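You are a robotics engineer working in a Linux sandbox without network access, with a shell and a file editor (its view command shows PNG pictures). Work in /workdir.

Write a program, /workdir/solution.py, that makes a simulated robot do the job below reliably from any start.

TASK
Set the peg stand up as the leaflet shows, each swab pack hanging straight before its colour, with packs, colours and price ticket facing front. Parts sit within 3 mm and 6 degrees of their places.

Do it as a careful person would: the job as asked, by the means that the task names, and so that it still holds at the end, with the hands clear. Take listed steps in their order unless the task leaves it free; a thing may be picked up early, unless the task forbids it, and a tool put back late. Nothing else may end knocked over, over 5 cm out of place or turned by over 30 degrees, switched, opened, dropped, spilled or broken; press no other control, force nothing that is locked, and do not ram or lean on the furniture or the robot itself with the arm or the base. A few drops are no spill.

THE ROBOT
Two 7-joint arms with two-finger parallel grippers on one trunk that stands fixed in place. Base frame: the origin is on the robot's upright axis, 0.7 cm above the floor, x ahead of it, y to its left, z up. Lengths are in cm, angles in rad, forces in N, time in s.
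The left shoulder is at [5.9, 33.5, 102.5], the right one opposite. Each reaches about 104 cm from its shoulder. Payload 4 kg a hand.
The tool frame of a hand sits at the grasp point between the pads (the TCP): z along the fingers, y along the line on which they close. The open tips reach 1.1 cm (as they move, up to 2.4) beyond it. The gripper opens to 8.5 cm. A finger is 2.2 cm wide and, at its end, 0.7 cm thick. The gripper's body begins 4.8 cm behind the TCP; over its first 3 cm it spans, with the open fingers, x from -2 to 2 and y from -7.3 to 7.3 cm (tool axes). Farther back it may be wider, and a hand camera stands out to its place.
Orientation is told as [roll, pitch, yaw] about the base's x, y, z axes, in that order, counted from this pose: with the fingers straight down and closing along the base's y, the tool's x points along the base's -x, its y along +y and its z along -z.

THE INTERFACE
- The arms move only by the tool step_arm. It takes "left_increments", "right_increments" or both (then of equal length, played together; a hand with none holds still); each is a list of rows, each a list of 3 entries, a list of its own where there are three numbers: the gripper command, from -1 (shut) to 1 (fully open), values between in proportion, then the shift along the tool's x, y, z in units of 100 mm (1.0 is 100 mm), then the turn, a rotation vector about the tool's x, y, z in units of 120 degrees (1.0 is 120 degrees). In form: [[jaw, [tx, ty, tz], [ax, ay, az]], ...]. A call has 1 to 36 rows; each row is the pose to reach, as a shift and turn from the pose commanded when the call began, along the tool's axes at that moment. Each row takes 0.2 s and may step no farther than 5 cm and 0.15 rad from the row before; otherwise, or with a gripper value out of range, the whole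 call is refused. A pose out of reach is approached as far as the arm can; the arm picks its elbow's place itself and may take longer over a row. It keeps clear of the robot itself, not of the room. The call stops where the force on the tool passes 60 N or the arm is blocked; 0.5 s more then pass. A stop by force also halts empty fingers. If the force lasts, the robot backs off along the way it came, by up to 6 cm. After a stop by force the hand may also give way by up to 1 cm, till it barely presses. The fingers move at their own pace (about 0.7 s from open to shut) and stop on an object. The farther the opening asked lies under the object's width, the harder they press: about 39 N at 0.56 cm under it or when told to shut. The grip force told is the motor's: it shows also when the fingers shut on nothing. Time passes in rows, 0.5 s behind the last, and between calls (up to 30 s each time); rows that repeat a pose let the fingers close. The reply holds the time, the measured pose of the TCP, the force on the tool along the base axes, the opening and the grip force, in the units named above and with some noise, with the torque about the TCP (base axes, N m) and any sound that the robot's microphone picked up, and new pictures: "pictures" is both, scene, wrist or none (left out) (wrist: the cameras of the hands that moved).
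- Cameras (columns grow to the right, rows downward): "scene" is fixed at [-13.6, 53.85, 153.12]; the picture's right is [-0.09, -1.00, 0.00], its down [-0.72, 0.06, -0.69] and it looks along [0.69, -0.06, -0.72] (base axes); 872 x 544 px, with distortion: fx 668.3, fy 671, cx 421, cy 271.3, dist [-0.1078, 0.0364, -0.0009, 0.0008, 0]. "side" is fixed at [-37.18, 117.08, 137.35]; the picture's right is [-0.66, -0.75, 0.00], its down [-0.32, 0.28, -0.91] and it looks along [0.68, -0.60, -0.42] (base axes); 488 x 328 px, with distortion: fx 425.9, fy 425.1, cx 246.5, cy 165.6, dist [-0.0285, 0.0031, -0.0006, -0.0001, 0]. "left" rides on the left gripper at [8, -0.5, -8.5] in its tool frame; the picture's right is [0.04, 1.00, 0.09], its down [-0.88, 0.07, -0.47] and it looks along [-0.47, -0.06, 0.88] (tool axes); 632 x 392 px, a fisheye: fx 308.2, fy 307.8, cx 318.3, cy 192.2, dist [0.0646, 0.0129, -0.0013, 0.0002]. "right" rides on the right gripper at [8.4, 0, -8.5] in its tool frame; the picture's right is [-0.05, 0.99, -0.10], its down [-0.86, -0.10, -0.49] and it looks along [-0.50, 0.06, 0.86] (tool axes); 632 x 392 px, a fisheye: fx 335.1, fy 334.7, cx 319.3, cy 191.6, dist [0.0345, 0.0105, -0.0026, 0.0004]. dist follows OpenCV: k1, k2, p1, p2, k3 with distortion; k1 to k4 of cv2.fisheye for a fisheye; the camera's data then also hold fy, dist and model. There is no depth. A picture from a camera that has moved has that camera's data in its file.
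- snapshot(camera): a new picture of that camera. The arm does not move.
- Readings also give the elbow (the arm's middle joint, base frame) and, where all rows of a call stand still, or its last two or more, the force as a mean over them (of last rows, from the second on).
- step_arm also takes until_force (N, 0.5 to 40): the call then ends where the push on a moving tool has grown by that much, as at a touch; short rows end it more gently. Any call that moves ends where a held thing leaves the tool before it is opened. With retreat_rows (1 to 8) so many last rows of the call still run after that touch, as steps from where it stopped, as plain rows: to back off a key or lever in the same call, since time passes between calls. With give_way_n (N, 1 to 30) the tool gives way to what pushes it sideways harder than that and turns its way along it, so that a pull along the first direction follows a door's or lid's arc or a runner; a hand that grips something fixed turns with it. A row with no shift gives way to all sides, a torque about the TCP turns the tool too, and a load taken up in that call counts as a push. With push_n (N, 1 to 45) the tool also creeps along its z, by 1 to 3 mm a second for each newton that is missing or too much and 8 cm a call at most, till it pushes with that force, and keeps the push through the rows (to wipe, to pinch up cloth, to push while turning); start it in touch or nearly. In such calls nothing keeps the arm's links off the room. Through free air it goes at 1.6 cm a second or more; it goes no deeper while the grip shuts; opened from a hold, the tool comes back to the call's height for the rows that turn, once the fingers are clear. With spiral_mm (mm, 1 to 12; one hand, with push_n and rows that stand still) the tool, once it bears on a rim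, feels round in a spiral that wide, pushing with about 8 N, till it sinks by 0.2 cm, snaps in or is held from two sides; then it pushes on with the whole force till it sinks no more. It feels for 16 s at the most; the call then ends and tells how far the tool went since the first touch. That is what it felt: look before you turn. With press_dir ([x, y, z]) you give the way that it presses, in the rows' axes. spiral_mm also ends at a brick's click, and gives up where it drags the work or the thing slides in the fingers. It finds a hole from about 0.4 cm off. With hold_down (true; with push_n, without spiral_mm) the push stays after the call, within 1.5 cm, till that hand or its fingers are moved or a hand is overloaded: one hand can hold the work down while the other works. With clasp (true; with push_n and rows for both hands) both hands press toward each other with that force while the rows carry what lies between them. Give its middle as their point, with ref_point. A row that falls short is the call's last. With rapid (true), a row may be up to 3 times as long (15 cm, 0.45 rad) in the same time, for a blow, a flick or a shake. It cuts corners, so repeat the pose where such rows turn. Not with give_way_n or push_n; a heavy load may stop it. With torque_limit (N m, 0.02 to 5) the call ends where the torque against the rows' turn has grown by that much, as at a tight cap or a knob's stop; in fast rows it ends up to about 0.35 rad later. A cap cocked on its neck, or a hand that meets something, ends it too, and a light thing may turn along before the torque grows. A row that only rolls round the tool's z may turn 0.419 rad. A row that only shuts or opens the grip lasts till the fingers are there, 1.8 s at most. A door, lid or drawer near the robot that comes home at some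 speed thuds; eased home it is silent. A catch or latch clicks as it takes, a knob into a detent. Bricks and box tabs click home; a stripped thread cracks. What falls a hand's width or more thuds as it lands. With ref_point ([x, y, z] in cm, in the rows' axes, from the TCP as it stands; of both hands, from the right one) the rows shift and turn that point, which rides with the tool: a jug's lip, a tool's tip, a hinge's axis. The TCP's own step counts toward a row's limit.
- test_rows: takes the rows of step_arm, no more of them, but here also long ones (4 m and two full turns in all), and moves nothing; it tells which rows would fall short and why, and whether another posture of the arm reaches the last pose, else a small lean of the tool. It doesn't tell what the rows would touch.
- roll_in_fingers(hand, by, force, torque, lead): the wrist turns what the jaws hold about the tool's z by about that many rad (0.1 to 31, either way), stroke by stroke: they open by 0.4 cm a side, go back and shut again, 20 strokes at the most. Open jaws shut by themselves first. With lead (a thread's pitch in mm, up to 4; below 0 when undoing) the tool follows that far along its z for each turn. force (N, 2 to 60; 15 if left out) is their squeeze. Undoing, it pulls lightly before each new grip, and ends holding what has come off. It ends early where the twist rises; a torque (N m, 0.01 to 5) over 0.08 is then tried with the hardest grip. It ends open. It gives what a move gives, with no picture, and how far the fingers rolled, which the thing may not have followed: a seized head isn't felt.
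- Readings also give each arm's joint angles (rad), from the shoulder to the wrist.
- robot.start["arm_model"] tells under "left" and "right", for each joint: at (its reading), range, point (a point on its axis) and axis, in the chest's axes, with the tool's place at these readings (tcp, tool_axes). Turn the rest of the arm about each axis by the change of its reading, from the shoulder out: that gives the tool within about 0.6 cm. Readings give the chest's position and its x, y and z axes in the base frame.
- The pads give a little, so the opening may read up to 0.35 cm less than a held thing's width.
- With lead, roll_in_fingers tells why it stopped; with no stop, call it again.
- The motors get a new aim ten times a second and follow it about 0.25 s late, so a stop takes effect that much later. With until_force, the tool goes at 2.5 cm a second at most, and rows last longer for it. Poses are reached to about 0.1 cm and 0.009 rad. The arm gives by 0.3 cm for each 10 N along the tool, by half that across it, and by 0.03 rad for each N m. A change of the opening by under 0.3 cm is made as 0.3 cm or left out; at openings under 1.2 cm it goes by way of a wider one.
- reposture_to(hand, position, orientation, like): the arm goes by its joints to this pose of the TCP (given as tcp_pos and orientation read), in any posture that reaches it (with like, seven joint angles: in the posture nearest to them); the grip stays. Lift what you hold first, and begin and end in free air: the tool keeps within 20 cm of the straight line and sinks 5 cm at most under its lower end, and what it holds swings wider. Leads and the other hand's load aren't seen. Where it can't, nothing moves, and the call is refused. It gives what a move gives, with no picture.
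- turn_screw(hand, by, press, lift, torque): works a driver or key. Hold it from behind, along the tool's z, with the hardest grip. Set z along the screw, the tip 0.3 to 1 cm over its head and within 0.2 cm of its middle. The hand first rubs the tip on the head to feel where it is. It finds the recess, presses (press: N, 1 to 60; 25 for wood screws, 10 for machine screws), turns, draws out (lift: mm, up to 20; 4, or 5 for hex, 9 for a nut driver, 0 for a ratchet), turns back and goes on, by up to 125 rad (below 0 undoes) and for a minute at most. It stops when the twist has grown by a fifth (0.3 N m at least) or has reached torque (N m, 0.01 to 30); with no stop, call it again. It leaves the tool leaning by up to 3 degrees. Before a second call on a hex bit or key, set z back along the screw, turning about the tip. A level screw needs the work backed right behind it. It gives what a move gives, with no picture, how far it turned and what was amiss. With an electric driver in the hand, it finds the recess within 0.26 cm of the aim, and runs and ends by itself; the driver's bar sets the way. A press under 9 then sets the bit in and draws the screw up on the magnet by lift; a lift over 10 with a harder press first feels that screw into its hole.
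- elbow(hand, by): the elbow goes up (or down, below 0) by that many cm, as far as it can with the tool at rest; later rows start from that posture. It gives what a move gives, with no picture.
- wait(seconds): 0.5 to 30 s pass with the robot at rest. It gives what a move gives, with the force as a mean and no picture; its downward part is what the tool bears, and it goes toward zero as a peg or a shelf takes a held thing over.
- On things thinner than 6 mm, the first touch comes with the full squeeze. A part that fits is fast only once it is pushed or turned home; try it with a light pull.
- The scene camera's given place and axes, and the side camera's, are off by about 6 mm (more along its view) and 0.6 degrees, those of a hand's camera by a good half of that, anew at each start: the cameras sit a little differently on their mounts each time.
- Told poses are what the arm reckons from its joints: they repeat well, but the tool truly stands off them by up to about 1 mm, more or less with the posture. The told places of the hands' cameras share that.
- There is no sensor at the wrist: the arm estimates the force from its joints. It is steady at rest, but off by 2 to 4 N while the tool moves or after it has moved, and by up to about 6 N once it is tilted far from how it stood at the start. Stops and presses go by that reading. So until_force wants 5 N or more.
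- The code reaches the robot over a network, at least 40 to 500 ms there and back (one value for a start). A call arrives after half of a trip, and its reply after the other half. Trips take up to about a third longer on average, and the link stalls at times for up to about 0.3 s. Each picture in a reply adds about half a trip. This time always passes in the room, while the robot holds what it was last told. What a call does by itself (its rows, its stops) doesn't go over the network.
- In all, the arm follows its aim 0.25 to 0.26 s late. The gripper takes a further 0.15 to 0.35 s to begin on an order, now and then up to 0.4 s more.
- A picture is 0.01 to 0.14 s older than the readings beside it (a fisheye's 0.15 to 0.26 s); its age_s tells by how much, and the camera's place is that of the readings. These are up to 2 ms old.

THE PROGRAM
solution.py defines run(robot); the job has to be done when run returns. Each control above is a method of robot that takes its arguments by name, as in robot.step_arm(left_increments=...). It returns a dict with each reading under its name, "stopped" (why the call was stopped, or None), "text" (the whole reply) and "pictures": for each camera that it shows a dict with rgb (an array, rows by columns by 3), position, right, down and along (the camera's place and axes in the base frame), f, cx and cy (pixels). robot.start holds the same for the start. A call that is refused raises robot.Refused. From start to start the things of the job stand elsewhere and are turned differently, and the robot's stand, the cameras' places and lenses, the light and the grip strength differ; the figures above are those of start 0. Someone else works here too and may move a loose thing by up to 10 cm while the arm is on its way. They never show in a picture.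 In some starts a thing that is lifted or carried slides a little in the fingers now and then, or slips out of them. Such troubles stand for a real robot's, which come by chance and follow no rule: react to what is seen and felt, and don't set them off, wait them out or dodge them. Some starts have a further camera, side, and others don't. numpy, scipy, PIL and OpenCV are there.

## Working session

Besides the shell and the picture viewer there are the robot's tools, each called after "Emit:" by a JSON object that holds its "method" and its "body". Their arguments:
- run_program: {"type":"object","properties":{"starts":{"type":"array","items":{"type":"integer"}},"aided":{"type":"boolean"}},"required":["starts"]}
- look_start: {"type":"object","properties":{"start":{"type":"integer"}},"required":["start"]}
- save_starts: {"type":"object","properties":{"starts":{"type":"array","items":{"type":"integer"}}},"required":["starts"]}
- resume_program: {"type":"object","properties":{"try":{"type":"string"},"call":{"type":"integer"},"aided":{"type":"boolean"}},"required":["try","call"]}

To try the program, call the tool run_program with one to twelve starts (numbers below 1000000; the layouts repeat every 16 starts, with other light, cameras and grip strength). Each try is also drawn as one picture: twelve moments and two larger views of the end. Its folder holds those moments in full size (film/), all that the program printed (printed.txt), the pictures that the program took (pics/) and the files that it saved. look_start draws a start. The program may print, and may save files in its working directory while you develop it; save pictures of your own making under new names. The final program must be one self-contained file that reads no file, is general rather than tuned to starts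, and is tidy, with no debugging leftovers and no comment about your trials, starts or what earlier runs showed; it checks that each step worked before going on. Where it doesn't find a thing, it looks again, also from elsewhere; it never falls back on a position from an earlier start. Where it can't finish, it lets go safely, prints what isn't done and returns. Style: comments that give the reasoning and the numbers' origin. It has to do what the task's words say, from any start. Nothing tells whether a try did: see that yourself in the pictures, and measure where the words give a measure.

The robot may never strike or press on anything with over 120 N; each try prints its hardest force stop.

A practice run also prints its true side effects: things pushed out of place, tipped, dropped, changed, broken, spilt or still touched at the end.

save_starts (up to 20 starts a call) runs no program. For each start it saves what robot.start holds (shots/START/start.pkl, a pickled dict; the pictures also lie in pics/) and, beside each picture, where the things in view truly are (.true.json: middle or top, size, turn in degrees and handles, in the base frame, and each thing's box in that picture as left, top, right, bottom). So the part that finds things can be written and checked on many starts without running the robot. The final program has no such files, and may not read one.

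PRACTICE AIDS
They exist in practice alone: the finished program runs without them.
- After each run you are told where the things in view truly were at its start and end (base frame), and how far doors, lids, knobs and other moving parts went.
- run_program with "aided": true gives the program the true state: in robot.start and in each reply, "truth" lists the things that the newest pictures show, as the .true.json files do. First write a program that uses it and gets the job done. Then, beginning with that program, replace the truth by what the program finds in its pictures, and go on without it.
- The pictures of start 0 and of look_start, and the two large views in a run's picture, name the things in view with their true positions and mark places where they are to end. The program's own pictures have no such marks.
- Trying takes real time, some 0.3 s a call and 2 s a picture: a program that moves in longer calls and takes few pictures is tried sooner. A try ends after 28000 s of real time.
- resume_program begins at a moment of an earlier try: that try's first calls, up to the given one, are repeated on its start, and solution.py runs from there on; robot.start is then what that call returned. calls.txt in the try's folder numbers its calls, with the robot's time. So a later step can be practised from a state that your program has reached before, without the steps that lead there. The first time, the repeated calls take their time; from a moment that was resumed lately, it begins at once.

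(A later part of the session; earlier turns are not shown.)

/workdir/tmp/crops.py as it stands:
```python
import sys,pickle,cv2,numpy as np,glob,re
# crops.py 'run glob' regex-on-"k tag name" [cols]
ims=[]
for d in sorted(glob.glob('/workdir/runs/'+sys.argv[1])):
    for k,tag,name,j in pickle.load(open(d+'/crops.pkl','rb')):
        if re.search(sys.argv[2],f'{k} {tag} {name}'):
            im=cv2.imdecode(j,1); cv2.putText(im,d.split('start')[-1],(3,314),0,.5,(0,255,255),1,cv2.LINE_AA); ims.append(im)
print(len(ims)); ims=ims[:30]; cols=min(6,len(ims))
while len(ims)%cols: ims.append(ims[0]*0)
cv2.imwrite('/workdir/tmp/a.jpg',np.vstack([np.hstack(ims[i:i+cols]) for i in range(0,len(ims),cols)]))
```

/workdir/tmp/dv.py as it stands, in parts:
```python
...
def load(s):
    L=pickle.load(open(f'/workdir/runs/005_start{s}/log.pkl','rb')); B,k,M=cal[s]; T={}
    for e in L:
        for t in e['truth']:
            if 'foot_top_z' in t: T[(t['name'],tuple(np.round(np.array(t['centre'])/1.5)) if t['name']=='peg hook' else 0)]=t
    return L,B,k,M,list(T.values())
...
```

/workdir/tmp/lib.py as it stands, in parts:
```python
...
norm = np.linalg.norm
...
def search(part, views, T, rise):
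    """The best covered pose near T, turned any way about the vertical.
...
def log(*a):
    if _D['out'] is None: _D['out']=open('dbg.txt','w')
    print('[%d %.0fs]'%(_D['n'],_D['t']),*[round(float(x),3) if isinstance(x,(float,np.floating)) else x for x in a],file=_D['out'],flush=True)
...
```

```bash
cd /workdir && for s in 2 5 6; do echo START $s; grep "foot \[" runs/013_start$s/dbg.txt | tail -1; done; cut -c1-215 runs/013_start2/dbg.txt | sed -n '/===== ticket 0/,$p' | head -24; echo;  cut -c1-215 runs/013_start5/dbg.txt | sed -n '/===== blue pack 0/,/TROUBLE/p'; echo; cut -c1-215 runs/013_start6/dbg.txt | sed -n '/===== blue pack 0/,/TROUBLE/p'; python tmp/crops.py '013*' 'review .*pack'
```

```text
START 2
[23 42s] foot [ 0.065  0.031  0.531 -0.003 -0.001  0.181  0.143 -0.047 -0.002 -0.002 -0.001] 0.785 0.967 [49.036 50.606 72.206] -44.376
START 5
[23 45s] foot [ 0.062 -0.048  0.469 -0.004 -0.009 -0.239 -0.015 -0.223 -0.     0.003  0.005] 0.813 0.932 [56.002 48.339 73.43 ] -50.668
START 6
[23 47s] foot [-0.029 -0.004  0.038 -0.    -0.004  0.195 -0.175 -0.107  0.001 -0.001  0.004] 0.804 0.956 [56.95  48.686 72.843] -50.717
[239 427s] ===== ticket 0
[246 438s] #81 found ticket m0.62 [-24.14   1.84  -0.02] [  -0.2   -0.5 -179.9] 0.909 [0.62, 0.62, 0.62] ERR [-0.09 -0.08  0.12] yaw 136/136.0 tilt 0/0
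[246 438s]       busy ticket 0.44 0.005
[246 438s]       busy ticket -0.435 0.157
[246 438s] plan [2.197 1.929   inf   inf 2.156 1.899 1.643 1.402   inf   inf   inf   inf   inf   inf   inf   inf] 
      [1.093   inf   inf   inf 1.56  1.675 2.326 3.264   inf   inf   inf   inf 1.768 1.724 1.834 1.943]
[246 438s] chosen 0 3.291 None
[250 446s] #82 hover ticket m1.00 [-24.14   1.87  -0.02] [  -0.3   -0.5 -180. ] 0.911 [0.488] 2.0 [ 0.026  0.025 -0.008] ERR [-0.09 -0.04  0.11] yaw 136/136.0 tilt 0/0
[252 450s] gripped 0.28 0.29 [ 0.3 -0.9  2.5]
[254 452s] #83 load ticket m0.82 [-24.06   1.75   2.77] [  2.8   1.  179.7] [-0.09 -0.01 -0.05] [-0.1  1.8 -0.1] [0.072] 0.28 ERR [ 0.04 -0.02 -0.09] yaw 135/135.0 tilt 2/0
[258 465s] #84 load ticket m0.26 [-0.63 -7.79  6.23] [-0.4 10.8 -0.3] [-0.04 -0.01 -0.07] [ 0.  -1.9 -0. ] [0.111] 0.28 ERR [-0.16  0.03  0.34] yaw -45/-45.0 tilt 11/9
[258 465s] TROUBLE ticket it is not seen in the fingers
[259 466s] ===== ticket 1
[261 468s] #85 load ticket m0.42 [-0.45 -7.82  5.68] [-0.4  6.5 -0.2] [-0.07 -0.03 -0.03] [ 0.  -1.1 -0. ] [0.117] 0.28 ERR [-0.19  0.07  0.2 ] yaw -45/-45.0 tilt 7/5
[263 469s] #86 load ticket m0.42 [-0.48 -4.8   4.01] [-0.1  7.1 -0.3] [-0.05 -0.    0.  ] [ 0.  -1.1  0. ] [0.105] 0.28 ERR [-0.24 -0.02  0.23] yaw -45/-45.0 tilt 7/6
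[263 469s] #87 base foot m1.00 [ 0.1   0.03 -0.  ] [0. 0. 0.] 0.382 ERR [-0.09 -0.01  0.17] yaw -44/-44.0 tilt 0/0
[265 472s]    >> stopped in row 6 (left hand): the force on the too []
[265 472s] blocked 0 [-0.48 -0.13 -0.02] 1.43 [1.5 0.2 2.7]
[267 473s] #88 load ticket m0.30 [-0.66 -4.68  4.06] [-0.1  7.2  0.2] [-0.05 -0.03  0.  ] [ 0.  -0.9 -0. ] [0.069] 0.28 ERR [-0.2   0.02  0.18] yaw -44/-44.0 tilt 7/6
[267 473s] TROUBLE ticket it is not seen in the fingers
[268 474s] ===== ticket 2
[270 475s] #89 load ticket m0.40 [-0.61 -7.64  5.78] [-0.1  7.3 -0. ] [-0.06 -0.03 -0.03] [ 0. -1. -0.] [0.097] 0.28 ERR [-0.26  0.02  0.2 ] yaw -44/-44.0 tilt 7/6
[272 476s] #90 load ticket m0.22 [-0.6  -4.72  3.93] [-0.2  7.   0. ] [-0.07 -0.01 -0.03] [ 0.  -0.7 -0. ] [0.076] 0.28 ERR [-0.15 -0.02  0.15] yaw -44/-44.0 tilt 7/6
[272 476s] TROUBLE ticket it is not seen in the fingers

[190 382s] ===== blue pack 0
[197 394s] #53 found blue pack m0.23 [17.7  -6.9  -0.07] [  -0.1    0.9 -179.9] 0.756 [0.23, 0.23] ERR [-0.07  1.41 -0.11] yaw 129/-51.0 tilt 1/0
[197 394s]       busy blue pack -0.416 0.011
[197 394s]       busy blue pack 0.394 0.072
[197 394s] plan [0.211] 
      [0.546]
[197 394s] chosen 0 0.757 None
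[200 401s] #54 hover blue pack m1.00 [17.71 -6.96 -0.07] [0.6 0.  0.1] 0.51 [0.369] 2.0 [-0.037 -0.052 -0.007] ERR [-0.05  0.04 -0.13] yaw -51/-51.0 tilt 1/0
[202 407s] gripped 4.03 4.1 [-1.3  0.6  0.3]
[204 409s] #55 load blue pack m0.74 [17.79 -7.18  2.82] [ 0.  -0.1  0.2] [-0.09 -0.02  0.19] [-0.  -0.6 -0. ] [0.327] 4.03 ERR [ 0.07 -0.04 -0.23] yaw -51/-51.0 tilt 0/0
[206 412s] #56 load blue pack m0.77 [-6.02 -5.03  6.85] [ 4.7 -0.  -0.1] [-0.07  0.01  0.2 ] [-0.  -0.9 -0. ] [0.314] 4.03 ERR [-0.05 -0.01 -0.27] yaw -51/-51.0 tilt 5/5
[208 413s] #57 load blue pack m0.79 [-6.   -3.76  6.89] [ 5.1 -0.4 -0.1] [-0.11 -0.01  0.19] [-0.1 -0.9 -0. ] [0.321] 4.03 ERR [-0.01  0.02 -0.24] yaw -51/-51.0 tilt 5/5
[208 413s] #58 base hook m1.00 [-6.03  3.47 15.08] [ 0.6 -0.1  0.4] 0.591 ERR [ 0.01  0.33 -0.05] yaw -50/-51.0 tilt 1/0
[210 414s] #59 load blue pack m0.73 [-5.83 -2.09  7.05] [ 5.2 -0.4 -0.1] [-0.12 -0.01  0.16] [-0.1 -0.6 -0. ] [0.169] 4.03 ERR [ 0.04 -0.04 -0.29] yaw -51/-51.0 tilt 5/5
[210 414s] #60 base hook m1.00 [-6.04  3.38 15.08] [ 2.3 -0.2 -0.4] 0.554 ERR [-0.04  0.19 -0.11] yaw -51/-51.0 tilt 2/0
[211 418s] thread True [ 0.055 -1.984 -0.8  ]
[212 418s] #61 load blue pack m0.75 [-5.98  1.28  6.72] [ 4.4  0.1 -0.1] [-0.12 -0.01  0.21] [-0.  -1.3 -0. ] [0.195] 4.03 ERR [-0.07 -0.08 -0.29] yaw -51/-51.0 tilt 4/5
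[212 418s] #62 base hook m1.00 [-6.08  3.25 15.09] [ 2.5 -0.2 -0. ] 0.455 ERR [-0.06  0.06 -0.11] yaw -51/-51.0 tilt 2/0
[213 420s] lowered [-1.098 -0.393 -0.8  ]
[219 431s] #63 base hook m1.00 [-6.04  2.66 15.06] [ 4.9 -0.2 -0.6] 0.558 ERR [-0.04  0.04 -0.05] yaw -51/-51.0 tilt 5/5
[219 431s] #64 review blue pack m1.00 [-6.08  1.78  6.48] [11.5  0.6 -2. ] 0.355 [0.05 0.07 0.06] [ 1.6  0.6 -1.5] front 0 ERR [-0.03  0.59 -0.01] yaw -53/-54.0 tilt 12/5
[219 431s] TROUBLE blue pack it is not in its place

[195 385s] ===== blue pack 0
[202 398s] #55 found blue pack m0.13 [18.09 -7.06 -0.04] [ 0.2 -0.   0.1] 0.6 [0.13, 0.12] ERR [ 0.    0.12 -0.14] yaw -51/-51.0 tilt 0/0
[202 398s]       busy blue pack 0.42 0.007
[202 398s]       busy blue pack -0.415 0.096
[202 398s] plan [0.195] 
      [0.405]
[202 398s] chosen 0 0.601 None
[205 404s] #56 hover blue pack m1.00 [18.1  -7.14 -0.04] [ 0.3 -0.   0.1] 0.5 [0.37] 2.0 [-0.047 -0.056 -0.006] ERR [ 0.01  0.05 -0.15] yaw -51/-51.0 tilt 0/0
[207 410s] gripped 4.11 4.208 [ 2.1 -1.2  0. ]
[209 413s] #57 load blue pack m0.69 [18.09 -7.28  2.6 ] [ 0.1  0.  -0.1] [-0.13 -0.    0.17] [-0.2  0.3 -0. ] [0.295] 4.11 ERR [ 0.01 -0.09 -0.3 ] yaw -51/-51.0 tilt 0/0
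[211 416s] #58 load blue pack m0.75 [-6.35 -5.11  7.15] [ 4.7  0.3 -0.2] [-0.13  0.05  0.21] [-0.2  0.1 -0. ] [0.296] 4.11 ERR [-0.   -0.09 -0.42] yaw -51/-51.0 tilt 5/5
[213 418s] #59 load blue pack m0.78 [-6.41 -3.77  7.21] [ 4.8  0.4 -0. ] [-0.14  0.04  0.21] [-0.1  0.3 -0. ] [0.292] 4.11 ERR [ 0.01 -0.09 -0.37] yaw -51/-51.0 tilt 5/5
[213 418s] #60 base hook m1.00 [-6.27  3.49 15.51] [ 0.1  1.  -0.5] 0.6 ERR [-0.01  0.18 -0.03] yaw -51/-51.0 tilt 1/0
[215 419s] #61 load blue pack m0.77 [-6.38 -2.26  7.32] [ 4.9  0.4 -0. ] [-0.14  0.01  0.22] [-0.1  0.4 -0. ] [0.298] 4.11 ERR [-0.02 -0.09 -0.36] yaw -51/-51.0 tilt 5/5
[215 419s] #62 base hook m1.00 [-6.3   3.42 15.51] [ 1.   1.  -0.7] 0.537 ERR [-0.04  0.09 -0.07] yaw -51/-51.0 tilt 1/0
[216 423s] thread True [ 1.851 -0.739 -0.2  ]
[217 423s] #63 load blue pack m0.80 [-6.33  1.2   6.98] [ 4.1  0.5 -0. ] [-0.16 -0.    0.18] [-0.  -0.4 -0. ] [0.294] 4.11 ERR [-0.03 -0.12 -0.38] yaw -51/-51.0 tilt 4/5
[217 423s] #64 base hook m1.00 [-6.29  3.28 15.5 ] [ 1.4  1.  -0.6] 0.453 ERR [-0.03 -0.06 -0.09] yaw -51/-51.0 tilt 2/0
[218 425s] lowered [ 1.639 -0.049  1.2  ]
[224 436s] #65 base hook m1.00 [-6.29  2.53 15.43] [ 3.2  1.  -0.7] 0.529 ERR [ 0.03 -0.15 -0.05] yaw -51/-51.0 tilt 3/5
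[224 436s]       busy blue pack -0.258 0.069
[224 436s] #66 review blue pack m1.00 [-6.14  0.25  6.42] [ 5.3 -0.1 -4.7] 0.564 [ 0.13 -0.32 -0.02] [-2.8 -1.4 -3.8] front 0.323 ERR [ 0.06 -0.04 -0.17] yaw -55/-56.0 tilt 5/5
[224 436s] CHECKPOINT s5 cpu 27
[224 436s] ===== green pack 0
[225 442s] reposture [ 0.295  0.436  0.035  1.82   0.759  0.155 -0.881] [ 0.487  0.446  0.3    1.828 -0.091  0.106 -0.081] True
[232 452s] #67 found green pack m0.22 [29.17  0.22 -0.09] [ 0.9 -0.1  0.2] 0.759 [0.22, 0.22] ERR [ 0.07  0.2  -0.2 ] yaw -51/-51.0 tilt 1/0
[232 452s]       busy green pack -0.399 0.111
[232 452s]       busy green pack 0.42 0.007
[232 452s] plan [0.189] 
      [inf]
[232 452s] chosen 0 inf None
[232 452s] TROUBLE green pack there is no way to take it as it lies
14
```

View /workdir/tmp/a.jpg

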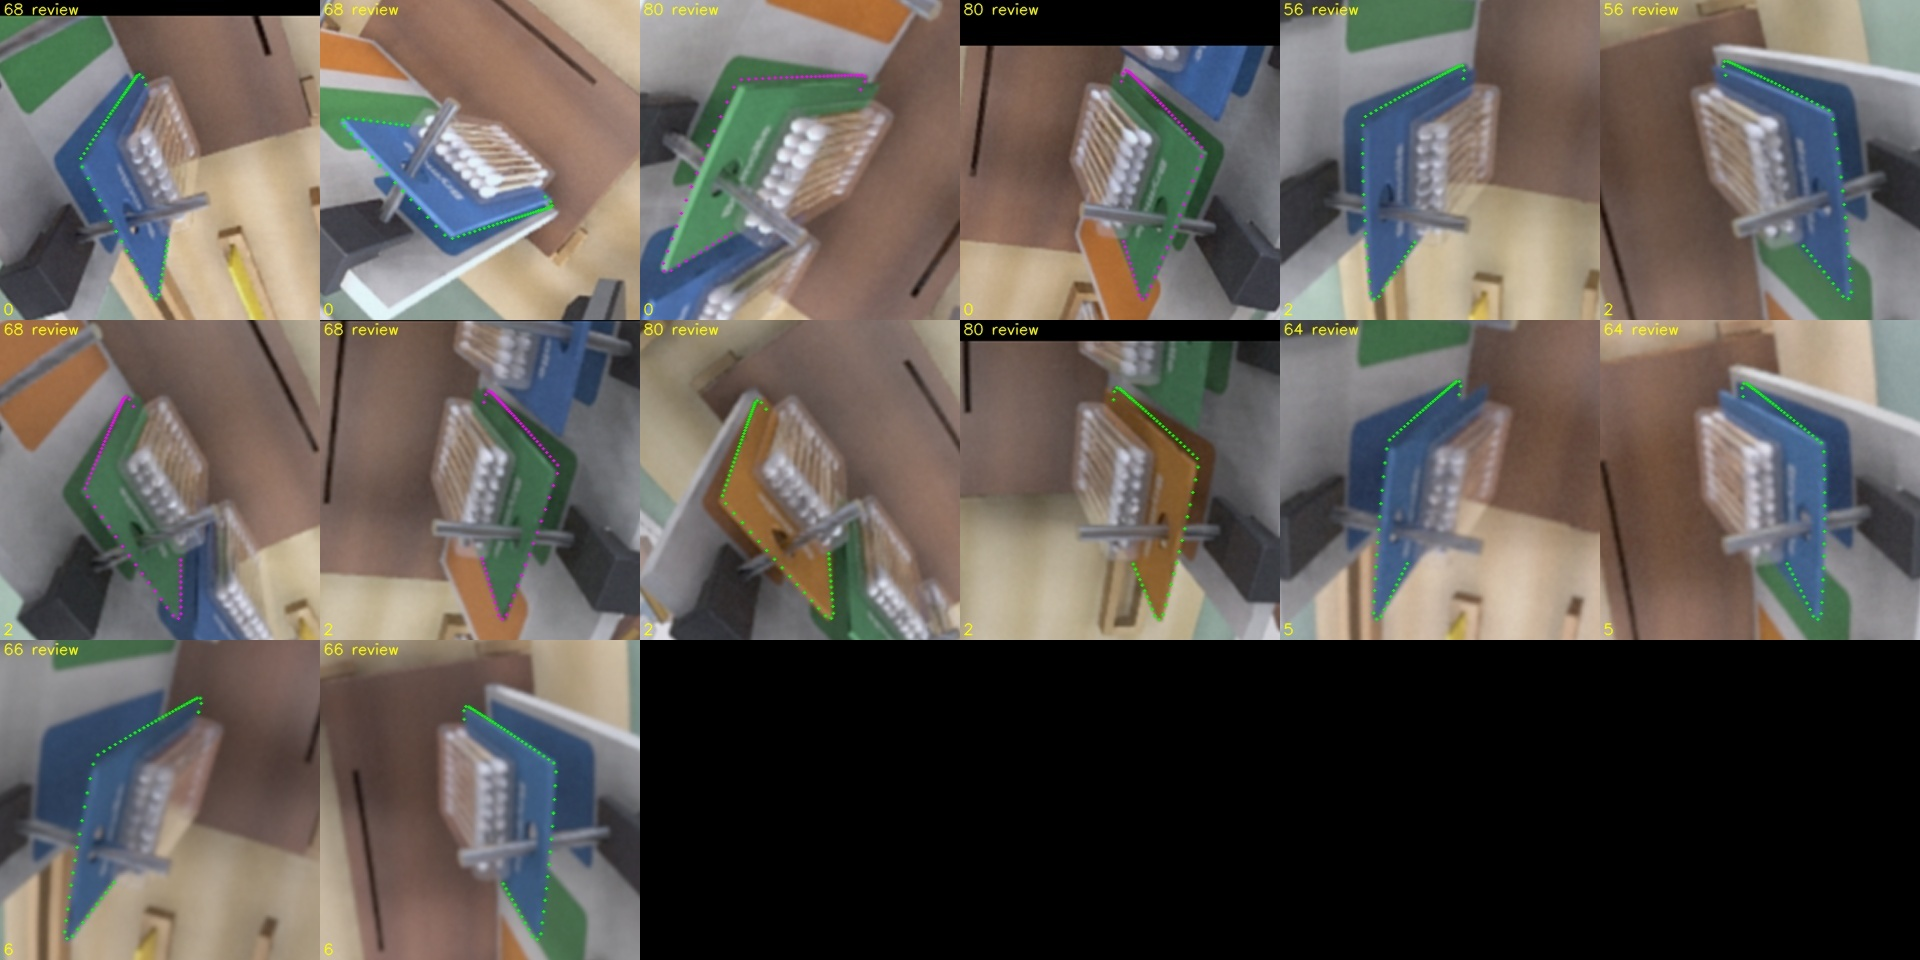

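View /workdir/runs/013_start2/film.png

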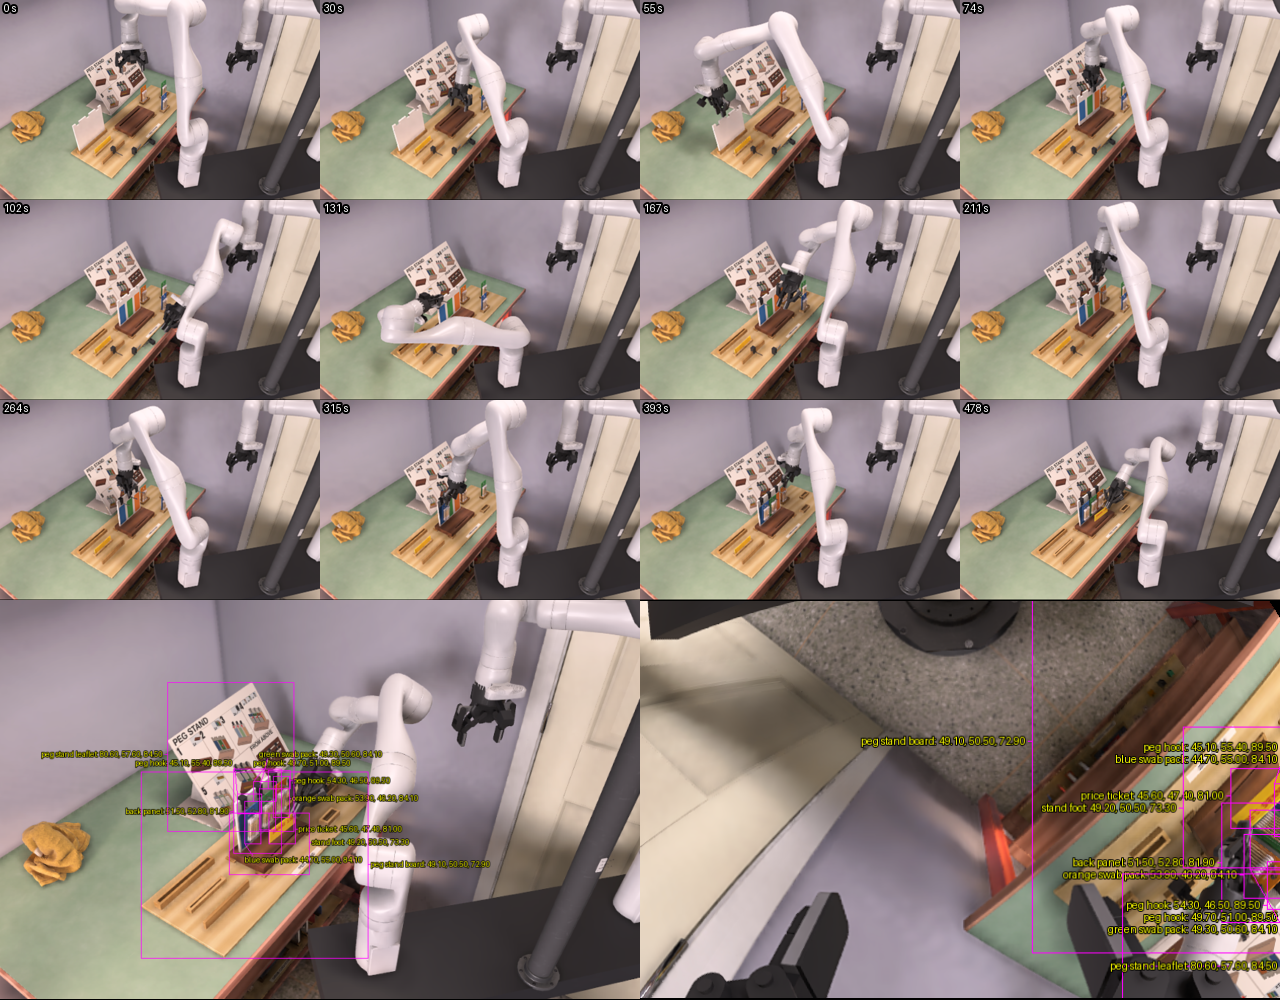

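```bash
cd /workdir && ls tmp | tr '\n' ' '; ls runs/002_start15 runs/004_start4 runs/004_start4/pics| tr '\n' ' '; cat src/x1.py | head -50
```

```text
a.jpg a.png across.py all.py b.jpg cal.pkl cal4.npy crops.py dv.py e1.py g0.png g1.png g2.png g3.png hist.py lib.py m1.py m2.py m3.py meas.py mont.py o1.txt o2.txt sub.py t1.py t10.py t11.py t12.py t13.py t14.py t15.py t16.py t17.py t2.py t3.py t4.py t5.py t6.py t7.py t8.py t9.py tr.py truth.py runs/002_start15: pics  runs/004_start4: calls.txt film film.png log.pkl pics printed.txt solution.py  runs/004_start4/pics: 000_left.json 000_left.png 000_right.json 000_right.png 000_scene.json 000_scene.png 000_side.json 000_side.png 002_left.json 002_left.png 005_left.json 005_left.png 008_left.json 008_left.png 010_left.json 010_left.png 013_left.json 013_left.png 015_left.json 015_left.png 018_left.json 018_left.png 020_left.json 020_left.png 026_left.json 026_left.png 029_left.json 029_left.png 034_left.json 034_left.png 036_left.json 036_left.png 039_left.json 039_left.png 044_left.json 044_left.png 049_left.json 049_left.png 051_left.json 051_left.png 054_left.json 054_left.png 059_left.json 059_left.png 061_left.json 061_left.png 067_left.json 067_left.png 069_left.json 069_left.png 074_left.json 074_left.png 079_left.json 079_left.png 081_scene.json 081_scene.png def run(robot):
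    a=Arm(robot)
    O=np.array([51.3,51.1,73.5]); B=rz(np.radians(-49))
    pic=robot.start['pictures']['left']
    cpos=a.R.T@(pic['position']-a.p); cal=a.R.T@pic['along']
    def view(tag,t,az,el,dist,side=None,via=None):
        # camera sits at azimuth az / elevation el from target t (board frame)
        az=np.radians(az); el=np.radians(el)
        d=-np.array([np.cos(az)*np.cos(el),np.sin(az)*np.cos(el),np.sin(el)])
        up=np.array([-np.cos(az)*np.sin(el),-np.sin(az)*np.sin(el),np.cos(el)]) if side is None else np.array([np.cos(np.radians(side)),np.sin(np.radians(side)),0])
        R=frame(d,up)@frame(cal,[1,0,0]).T
        p=np.array(t)-d*dist-R@cpos
        print(tag,'tcp',np.round(p,1),'z',np.round(R[:,2],2))
        if via:
            q=a.cp.copy(); q[2]=max(q[2],O[2]+via); a.go(q)
            q=O+B@p; q[2]=max(q[2],O[2]+via); a.go(q,B@R)
        a.go(O+B@p,B@R); d=a.snap(tag)
        return d
    try:
        d=view('top90',[0,0,0],90,90,42,side=90)
        print(d['text']); print({k:v for k,v in d.items() if k not in('pictures','text')})
        view('top0',[0,0,0],0,70,36,side=0)
        view('top180',[0,0,0],180,70,38,side=180)
        view('foot90',[0,0,2.6],90,80,18,side=90)
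        view('foot0',[4,0,2.6],0,75,15,side=0)
        view('slot',[5,3.5,2.6],90,90,14,side=90)
        view('slot2',[2,-4.5,2.6],90,90,14,side=90)
        view('foot180',[-3,0,2.6],180,80,16,side=180)
        view('leaf1',[8,30,14],-90,40,30,via=30)
        view('leaf2',[24,30,10],-90,40,24)
        view('packtop',[19,-8,8],90,90,18,side=90,via=22)
        view('packfront',[19,-8,7],-90,35,18)
        view('packfront2',[19,-8,7],-90,20,16)
        view('packside',[19,-8,7],180,50,17,side=180,via=22)
        h=[-25.9,-11.8,2]
        view('hooktop',h,90,88,15,side=0,via=26)
        view('hookside',h,50,55,13,side=50)
        view('hookfront',h,-40,55,14,side=-40)
        view('hookside2',h,230,50,14,side=230,via=26)
        view('hookside3',h,230,30,14,side=230)
        view('paneltop',[-25,9.4,19],90,88,17,side=90,via=28)
        view('panelback',[-25,9.4,10],90,45,26,side=90)
        view('panelfront',[-25,9.4,10],-90,45,24,via=28)
        view('left',[-25,-3,0],90,88,36,side=90,via=28)
        a.snap('scene','scene')
    finally: a.save()
```

```bash
cd /workdir && python -c "
import cv2,numpy as np
a=[cv2.imread(f'runs/004_start4/pics/{n}_left.png') for n in ('026','029')]
cv2.imwrite('tmp/a.jpg',np.vstack([cv2.resize(x,None,fx=2,fy=2,interpolation=cv2.INTER_CUBIC) for x in a]))"
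```

```text
(no output)
```

View /workdir/tmp/a.jpg

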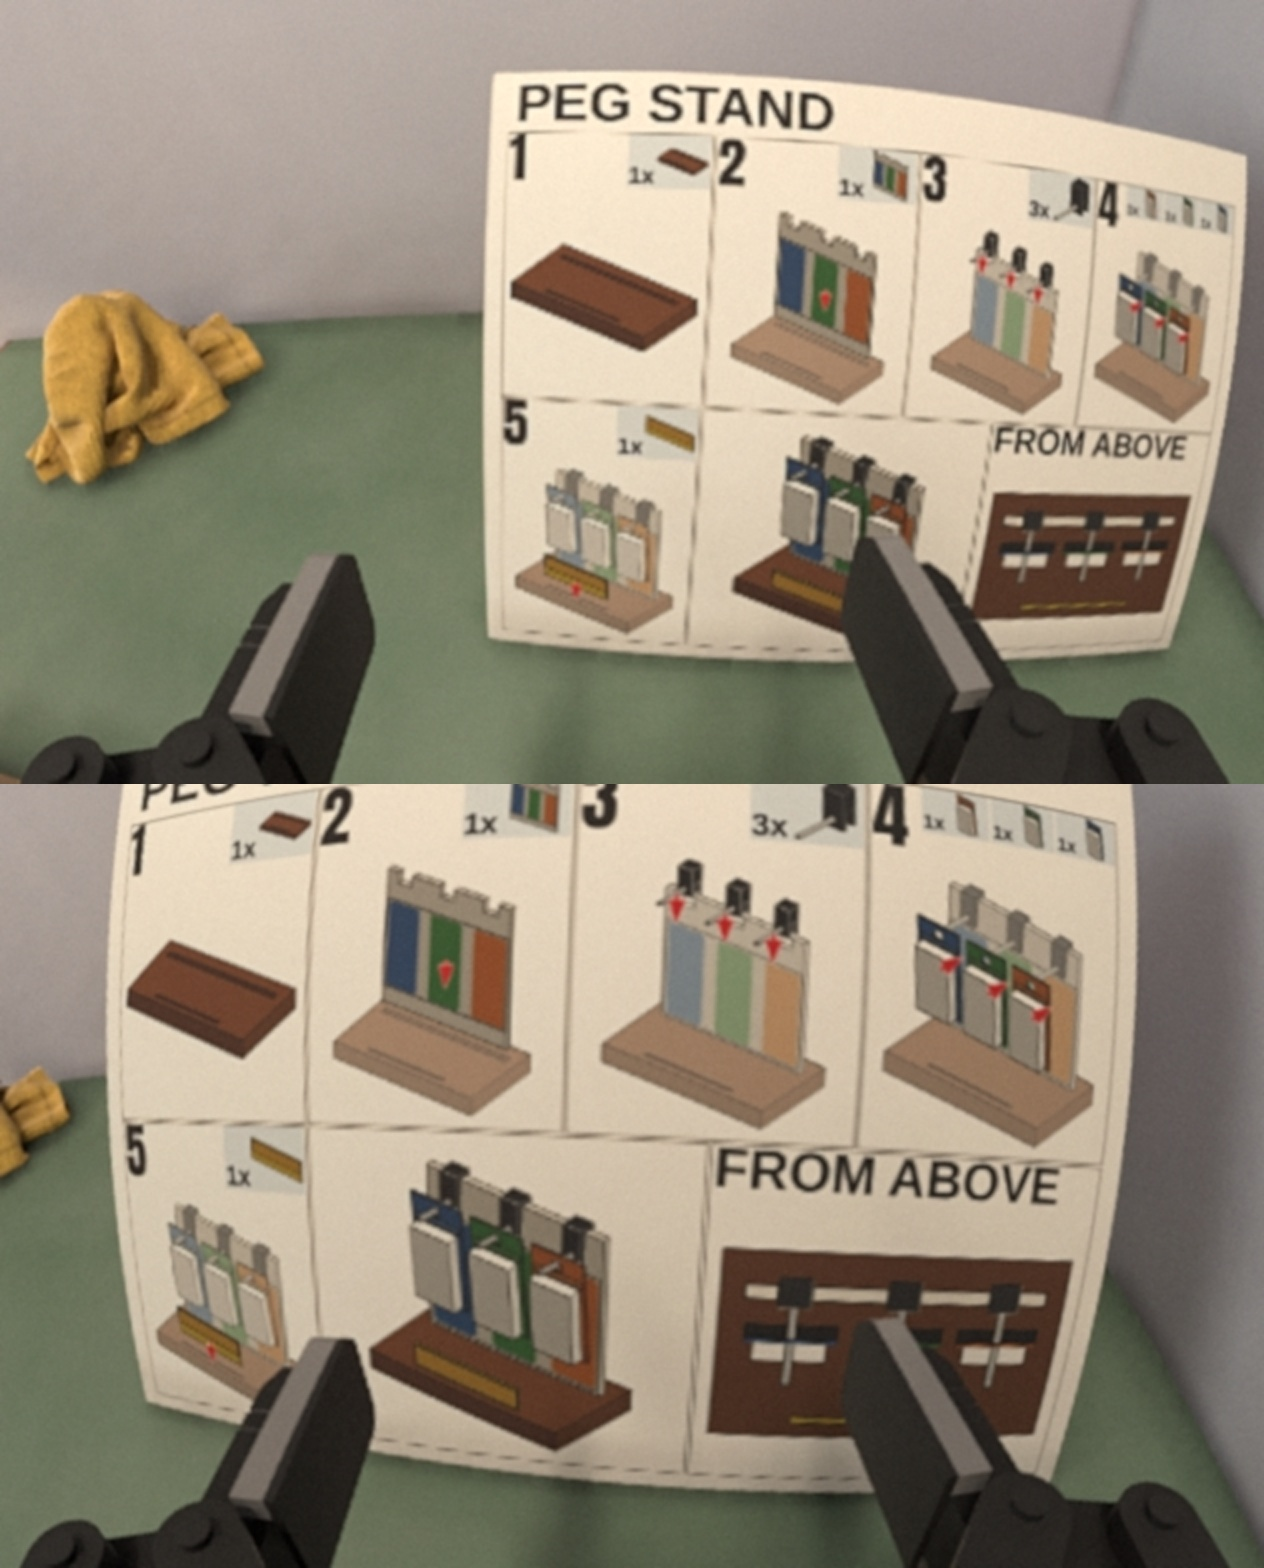

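```bash
cd /workdir && cat > tmp/t18.py <<'EOF'
import cv2,numpy as np,json
from scipy.optimize import least_squares
from scipy import ndimage
outs=[]
for n,c in (('029',[(723,1247-784),(1072,1260-784),(1032,1433-784),(707,1433-784)]),('026',[(995,494),(1191,496),(1161,611),(974,619)])):
    im=cv2.imread(f'runs/004_start4/pics/{n}_left.png').astype(np.float32); j=json.load(open(f'runs/004_start4/pics/{n}_left.json'))
    K=np.array([[j['f'],0,j['cx']],[0,j['fy'],j['cy']],[0,0,1]]); D=np.array(j['dist'])
    u=cv2.fisheye.undistortPoints(((np.array(c,float)+.5)/2-.5)[None],K,D)[0].astype(np.float32)
    xs=np.arange(-13,13,.025); ys=np.arange(8,-8,-.025); G=np.dstack(np.meshgrid(xs,ys))
    C=np.float32([(-11,6),(11,6),(11,-6),(-11,-6)])
    H=cv2.getPerspectiveTransform(C,u); px=cv2.fisheye.distortPoints(cv2.perspectiveTransform(G.reshape(1,-1,2),H),K,D).reshape(G.shape).astype(np.float32)
    R=cv2.remap(im,px,None,cv2.INTER_CUBIC); outs.append(R)
    for x0,x1 in ((-8.4,-7.8),(-7.3,-7.0),(-6.7,-6.5),(-9.3,-9.0),(-5,-4.7),(4.7,5.4),(6.5,6.7),(7.8,8.4),(9.,9.3)):
        p=R[:,(xs>x0)&(xs<x1)].mean(1); g=np.linalg.norm(ndimage.gaussian_filter1d(p,2,axis=0,order=1),axis=1)
        e=ys[(g==ndimage.maximum_filter1d(g,9))&(g>2.0)]
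        print(n,x0,e.round(2))
cv2.imwrite('tmp/a.jpg',(255*(outs[0]/255).clip(0,1)**.7).astype(np.uint8))
EOF
python tmp/t18.py
```

```text
029 -8.4 [ 6.02  3.82  3.07  1.47  0.32 -0.78 -5.98]
029 -7.3 [ 5.97  4.42  2.67  2.4   1.52  0.35 -0.83 -6.05]
029 -6.7 [ 5.97  4.47  2.6   0.67  0.35 -2.38 -6.  ]
029 -9.3 [ 5.97  3.87  3.15  1.57  0.52  0.27 -6.  ]
029 -5 [ 6.    4.15  3.85  3.12  1.55  0.32 -0.83 -4.68 -4.98 -5.25 -6.03]
029 4.7 [ 5.97  3.82  3.1   1.52  0.35 -0.83 -3.83 -3.98 -4.3  -7.25 -7.4  -7.58]
029 6.5 [ 5.92  4.47  2.57  0.65  0.32 -2.43 -6.08]
029 7.8 [ 6.    3.85  3.1   1.42  0.3  -0.88 -7.88]
029 9.0 [ 5.92  3.8   3.02  1.52  0.52 -6.05 -7.1 ]
026 -8.4 [ 6.12  4.    3.17  1.77  1.62  0.5  -0.73 -6.  ]
026 -7.3 [ 6.17  4.55  2.82  0.95  0.47 -0.73 -2.23 -6.05]
026 -6.7 [ 6.2   4.52  2.75  0.97  0.45 -0.68 -2.28 -6.05]
026 -9.3 [ 6.17  4.02  3.3   1.6   0.65 -0.65 -6.   -7.9 ]
026 -5 [ 6.07  4.02  3.25  1.65  0.62  0.47 -0.75 -4.58 -4.98 -6.1 ]
026 4.7 [ 6.1   4.    3.22  1.7   0.5  -0.75 -4.6  -5.13 -6.08]
026 6.5 [ 6.12  2.67  0.95  0.47 -0.78 -2.28 -6.13]
026 7.8 [ 6.12  4.    3.2   1.67  0.6   0.45 -0.8  -6.03]
026 9.0 [ 6.12  3.97  3.22  0.6  -6.05]
```

View /workdir/tmp/a.jpg

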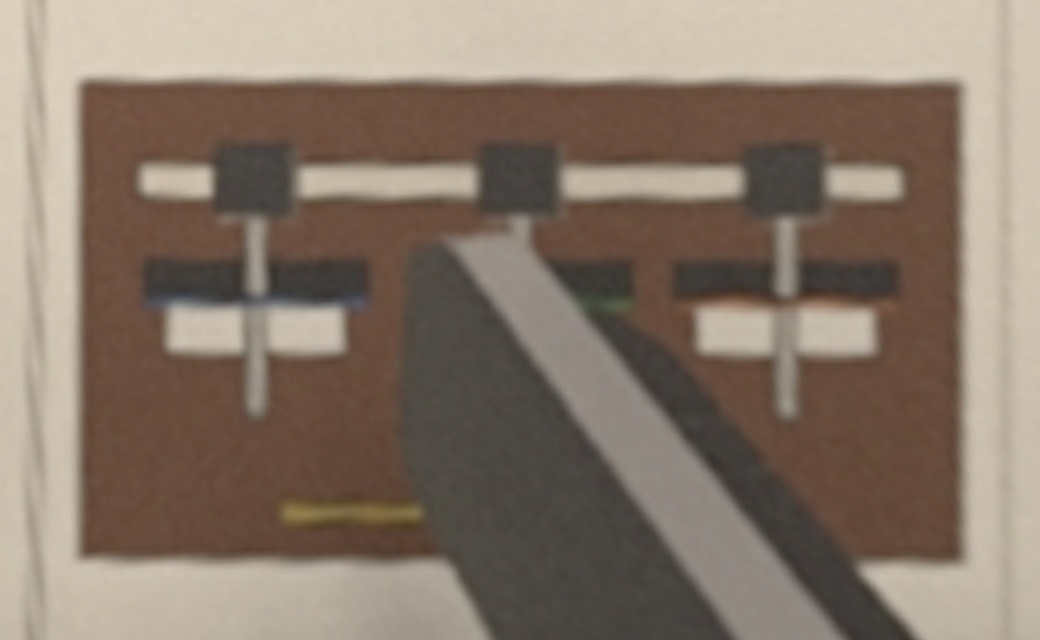

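```bash
cd /workdir && cat > tmp/hist.py <<'EOF'
import sys,pickle,glob,numpy as np,re
# hist.py glob regex : truth history in the (true) foot frame, unscaled
for d in sorted(glob.glob('/workdir/runs/'+sys.argv[1])):
    last=None; L=pickle.load(open(d+'/log.pkl','rb')); st,_,k,*_=pickle.load(open(d+'/cp_end.pkl','rb')); B=st['board'].copy(); print(d[-11:],round(k,3))
    for e in L:
        for t in e['truth']:
            if t['name']=='stand foot': B[:3,3]=np.array(t['centre'])-(0,0,1.3*k)
        cur=[(t['name'][:5],(((np.array(t['centre'])-B[:3,3])@B[:3,:3])/k).round(2).tolist(),round((t['yaw']-np.degrees(np.arctan2(B[1,0],B[0,0]))+180)%360-180),t.get('tilt')) for t in e['truth'] if re.search(sys.argv[2],t['name']) and 'yaw' in t]
        if len(sys.argv)>3: cur=[c for c in cur if abs(c[1][0])<9 and abs(c[1][1])<5.5]
        if cur and cur!=last: print('  ',e['n'],e['tag'][:32],*[c for c in cur if not last or c not in last]); last=cur
EOF
python tmp/hist.py '013*' panel 1; python -c "
import pickle;print(pickle.load(open('/workdir/runs/013_start2/log.pkl','rb'))[-1]['truth'][:3])"
```

```text
/013_start0 0.993
   39 check_load/seat/install/run ('back ', [0.4, 0.45, 15.39], 0, 4)
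   41 check_load/seat/install/run ('back ', [0.2, 3.44, 13.58], 0, 4)
   47 check_load/seat/install/run ('back ', [0.05, 3.57, 10.06], 0, 0)
   49 release/install/run/run ('back ', [0.06, 3.43, 10.06], 0, 1)
   51 release/install/run/run ('back ', [0.05, 3.57, 10.06], 0, 0)
   153 check_load/seat/install/run ('back ', [0.13, 3.5, 10.16], 0, 1)
   157 tour/look_at/review/install ('back ', [0.05, 3.57, 10.06], 0, 0)
   183 check_load/seat/install/run ('back ', [0.06, 3.43, 10.06], 0, 0)
   187 tour/look_at/review/install ('back ', [0.05, 3.57, 10.06], 0, 0)
   217 tour/look_at/review/install ('back ', [0.06, 3.43, 10.06], 0, 1)
   249 tour/look_at/review/install ('back ', [0.07, 3.29, 10.06], 0, 1)
/013_start2 0.967
   39 check_load/seat/install/run ('back ', [0.08, 0.22, 15.47], 0, 4)
   41 check_load/seat/install/run ('back ', [0.11, 3.29, 13.61], 0, 4)
   47 check_load/seat/install/run ('back ', [0.04, 3.51, 10.2], 0, 0)
   49 release/install/run/run ('back ', [-0.04, 3.44, 10.2], 0, 0)
   78 check_load/seat/install/run ('back ', [-0.11, 3.51, 10.2], 0, 0)
   112 check_load/seat/install/run ('back ', [0.04, 3.51, 10.2], 0, 0)
   116 tour/look_at/review/install ('back ', [0.04, 3.36, 10.2], 0, 0)
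   132 check_load/take/fetch/install ('back ', [-0.04, 3.44, 10.2], 0, 0)
   143 check_load/seat/install/run ('back ', [0.04, 3.51, 10.2], 0, 0)
   147 tour/look_at/review/install ('back ', [-0.04, 3.44, 10.2], 0, 0)
   254 check_load/take/fetch/install ('back ', [-0.04, 3.44, 10.2], 0, 1)
   270 check_load/seat/install/run ('back ', [0.04, 3.36, 10.2], 0, 1)
/013_start5 0.932
   39 check_load/seat/install/run ('back ', [0.2, 0.25, 15.57], 0, 4)
   41 check_load/seat/install/run ('back ', [0.26, 3.53, 13.53], 0, 5)
   47 check_load/seat/install/run ('back ', [0.04, 3.44, 10.21], 0, 1)
   49 release/install/run/run ('back ', [0.03, 3.59, 10.1], 0, 1)
   51 release/install/run/run ('back ', [-0.04, 3.5, 10.1], 0, 0)
   112 check_load/seat/install/run ('back ', [-0.13, 3.57, 10.1], 0, 0)
   116 tour/look_at/review/install ('back ', [-0.04, 3.5, 10.1], 0, 0)
   217 tour/look_at/review/install ('back ', [-0.08, 3.12, 10.1], 0, 2)
/013_start6 0.956
   39 check_load/seat/install/run ('back ', [0.35, 0.26, 15.42], 0, 4)
   41 check_load/seat/install/run ('back ', [0.1, 3.43, 13.64], 0, 5)
   47 check_load/seat/install/run ('back ', [0.1, 3.43, 10.08], 0, 0)
   49 release/install/run/run ('back ', [0.05, 3.2, 10.08], 0, 2)
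   51 release/install/run/run ('back ', [0.02, 3.49, 10.08], 0, 0)
   157 check_load/seat/install/run ('back ', [0.09, 3.58, 10.08], 0, 0)
   161 tour/look_at/review/install ('back ', [0.02, 3.49, 10.08], 0, 0)
   222 tour/look_at/review/install ('back ', [0.07, 3.05, 10.08], 0, 2)
[{'name': 'back panel', 'centre': [51.5, 52.8, 81.9], 'size': [18.4, 0.8, 18.4], 'yaw': -44.0, 'tilt': 1, 'foot_top_z': [72.7, 91.1]}, {'name': 'peg hook', 'centre': [54.3, 46.5, 89.5], 'size': [1.9, 6.6, 3.7], 'yaw': -44.0, 'tilt': 4, 'foot_top_z': [87.4, 91.5]}, {'name': 'blue swab pack', 'centre': [44.7, 55.0, 84.1], 'size': [5.4, 1.5, 10.8], 'yaw': -44.0, 'tilt': 6, 'foot_top_z': [78.6, 89.6]}]
```

```bash
cd /workdir && python tmp/crops.py '013_start0' '^(16|33|35|36|42|43|44|46|53|59|62|64|66|74) '
```

```text
18
```

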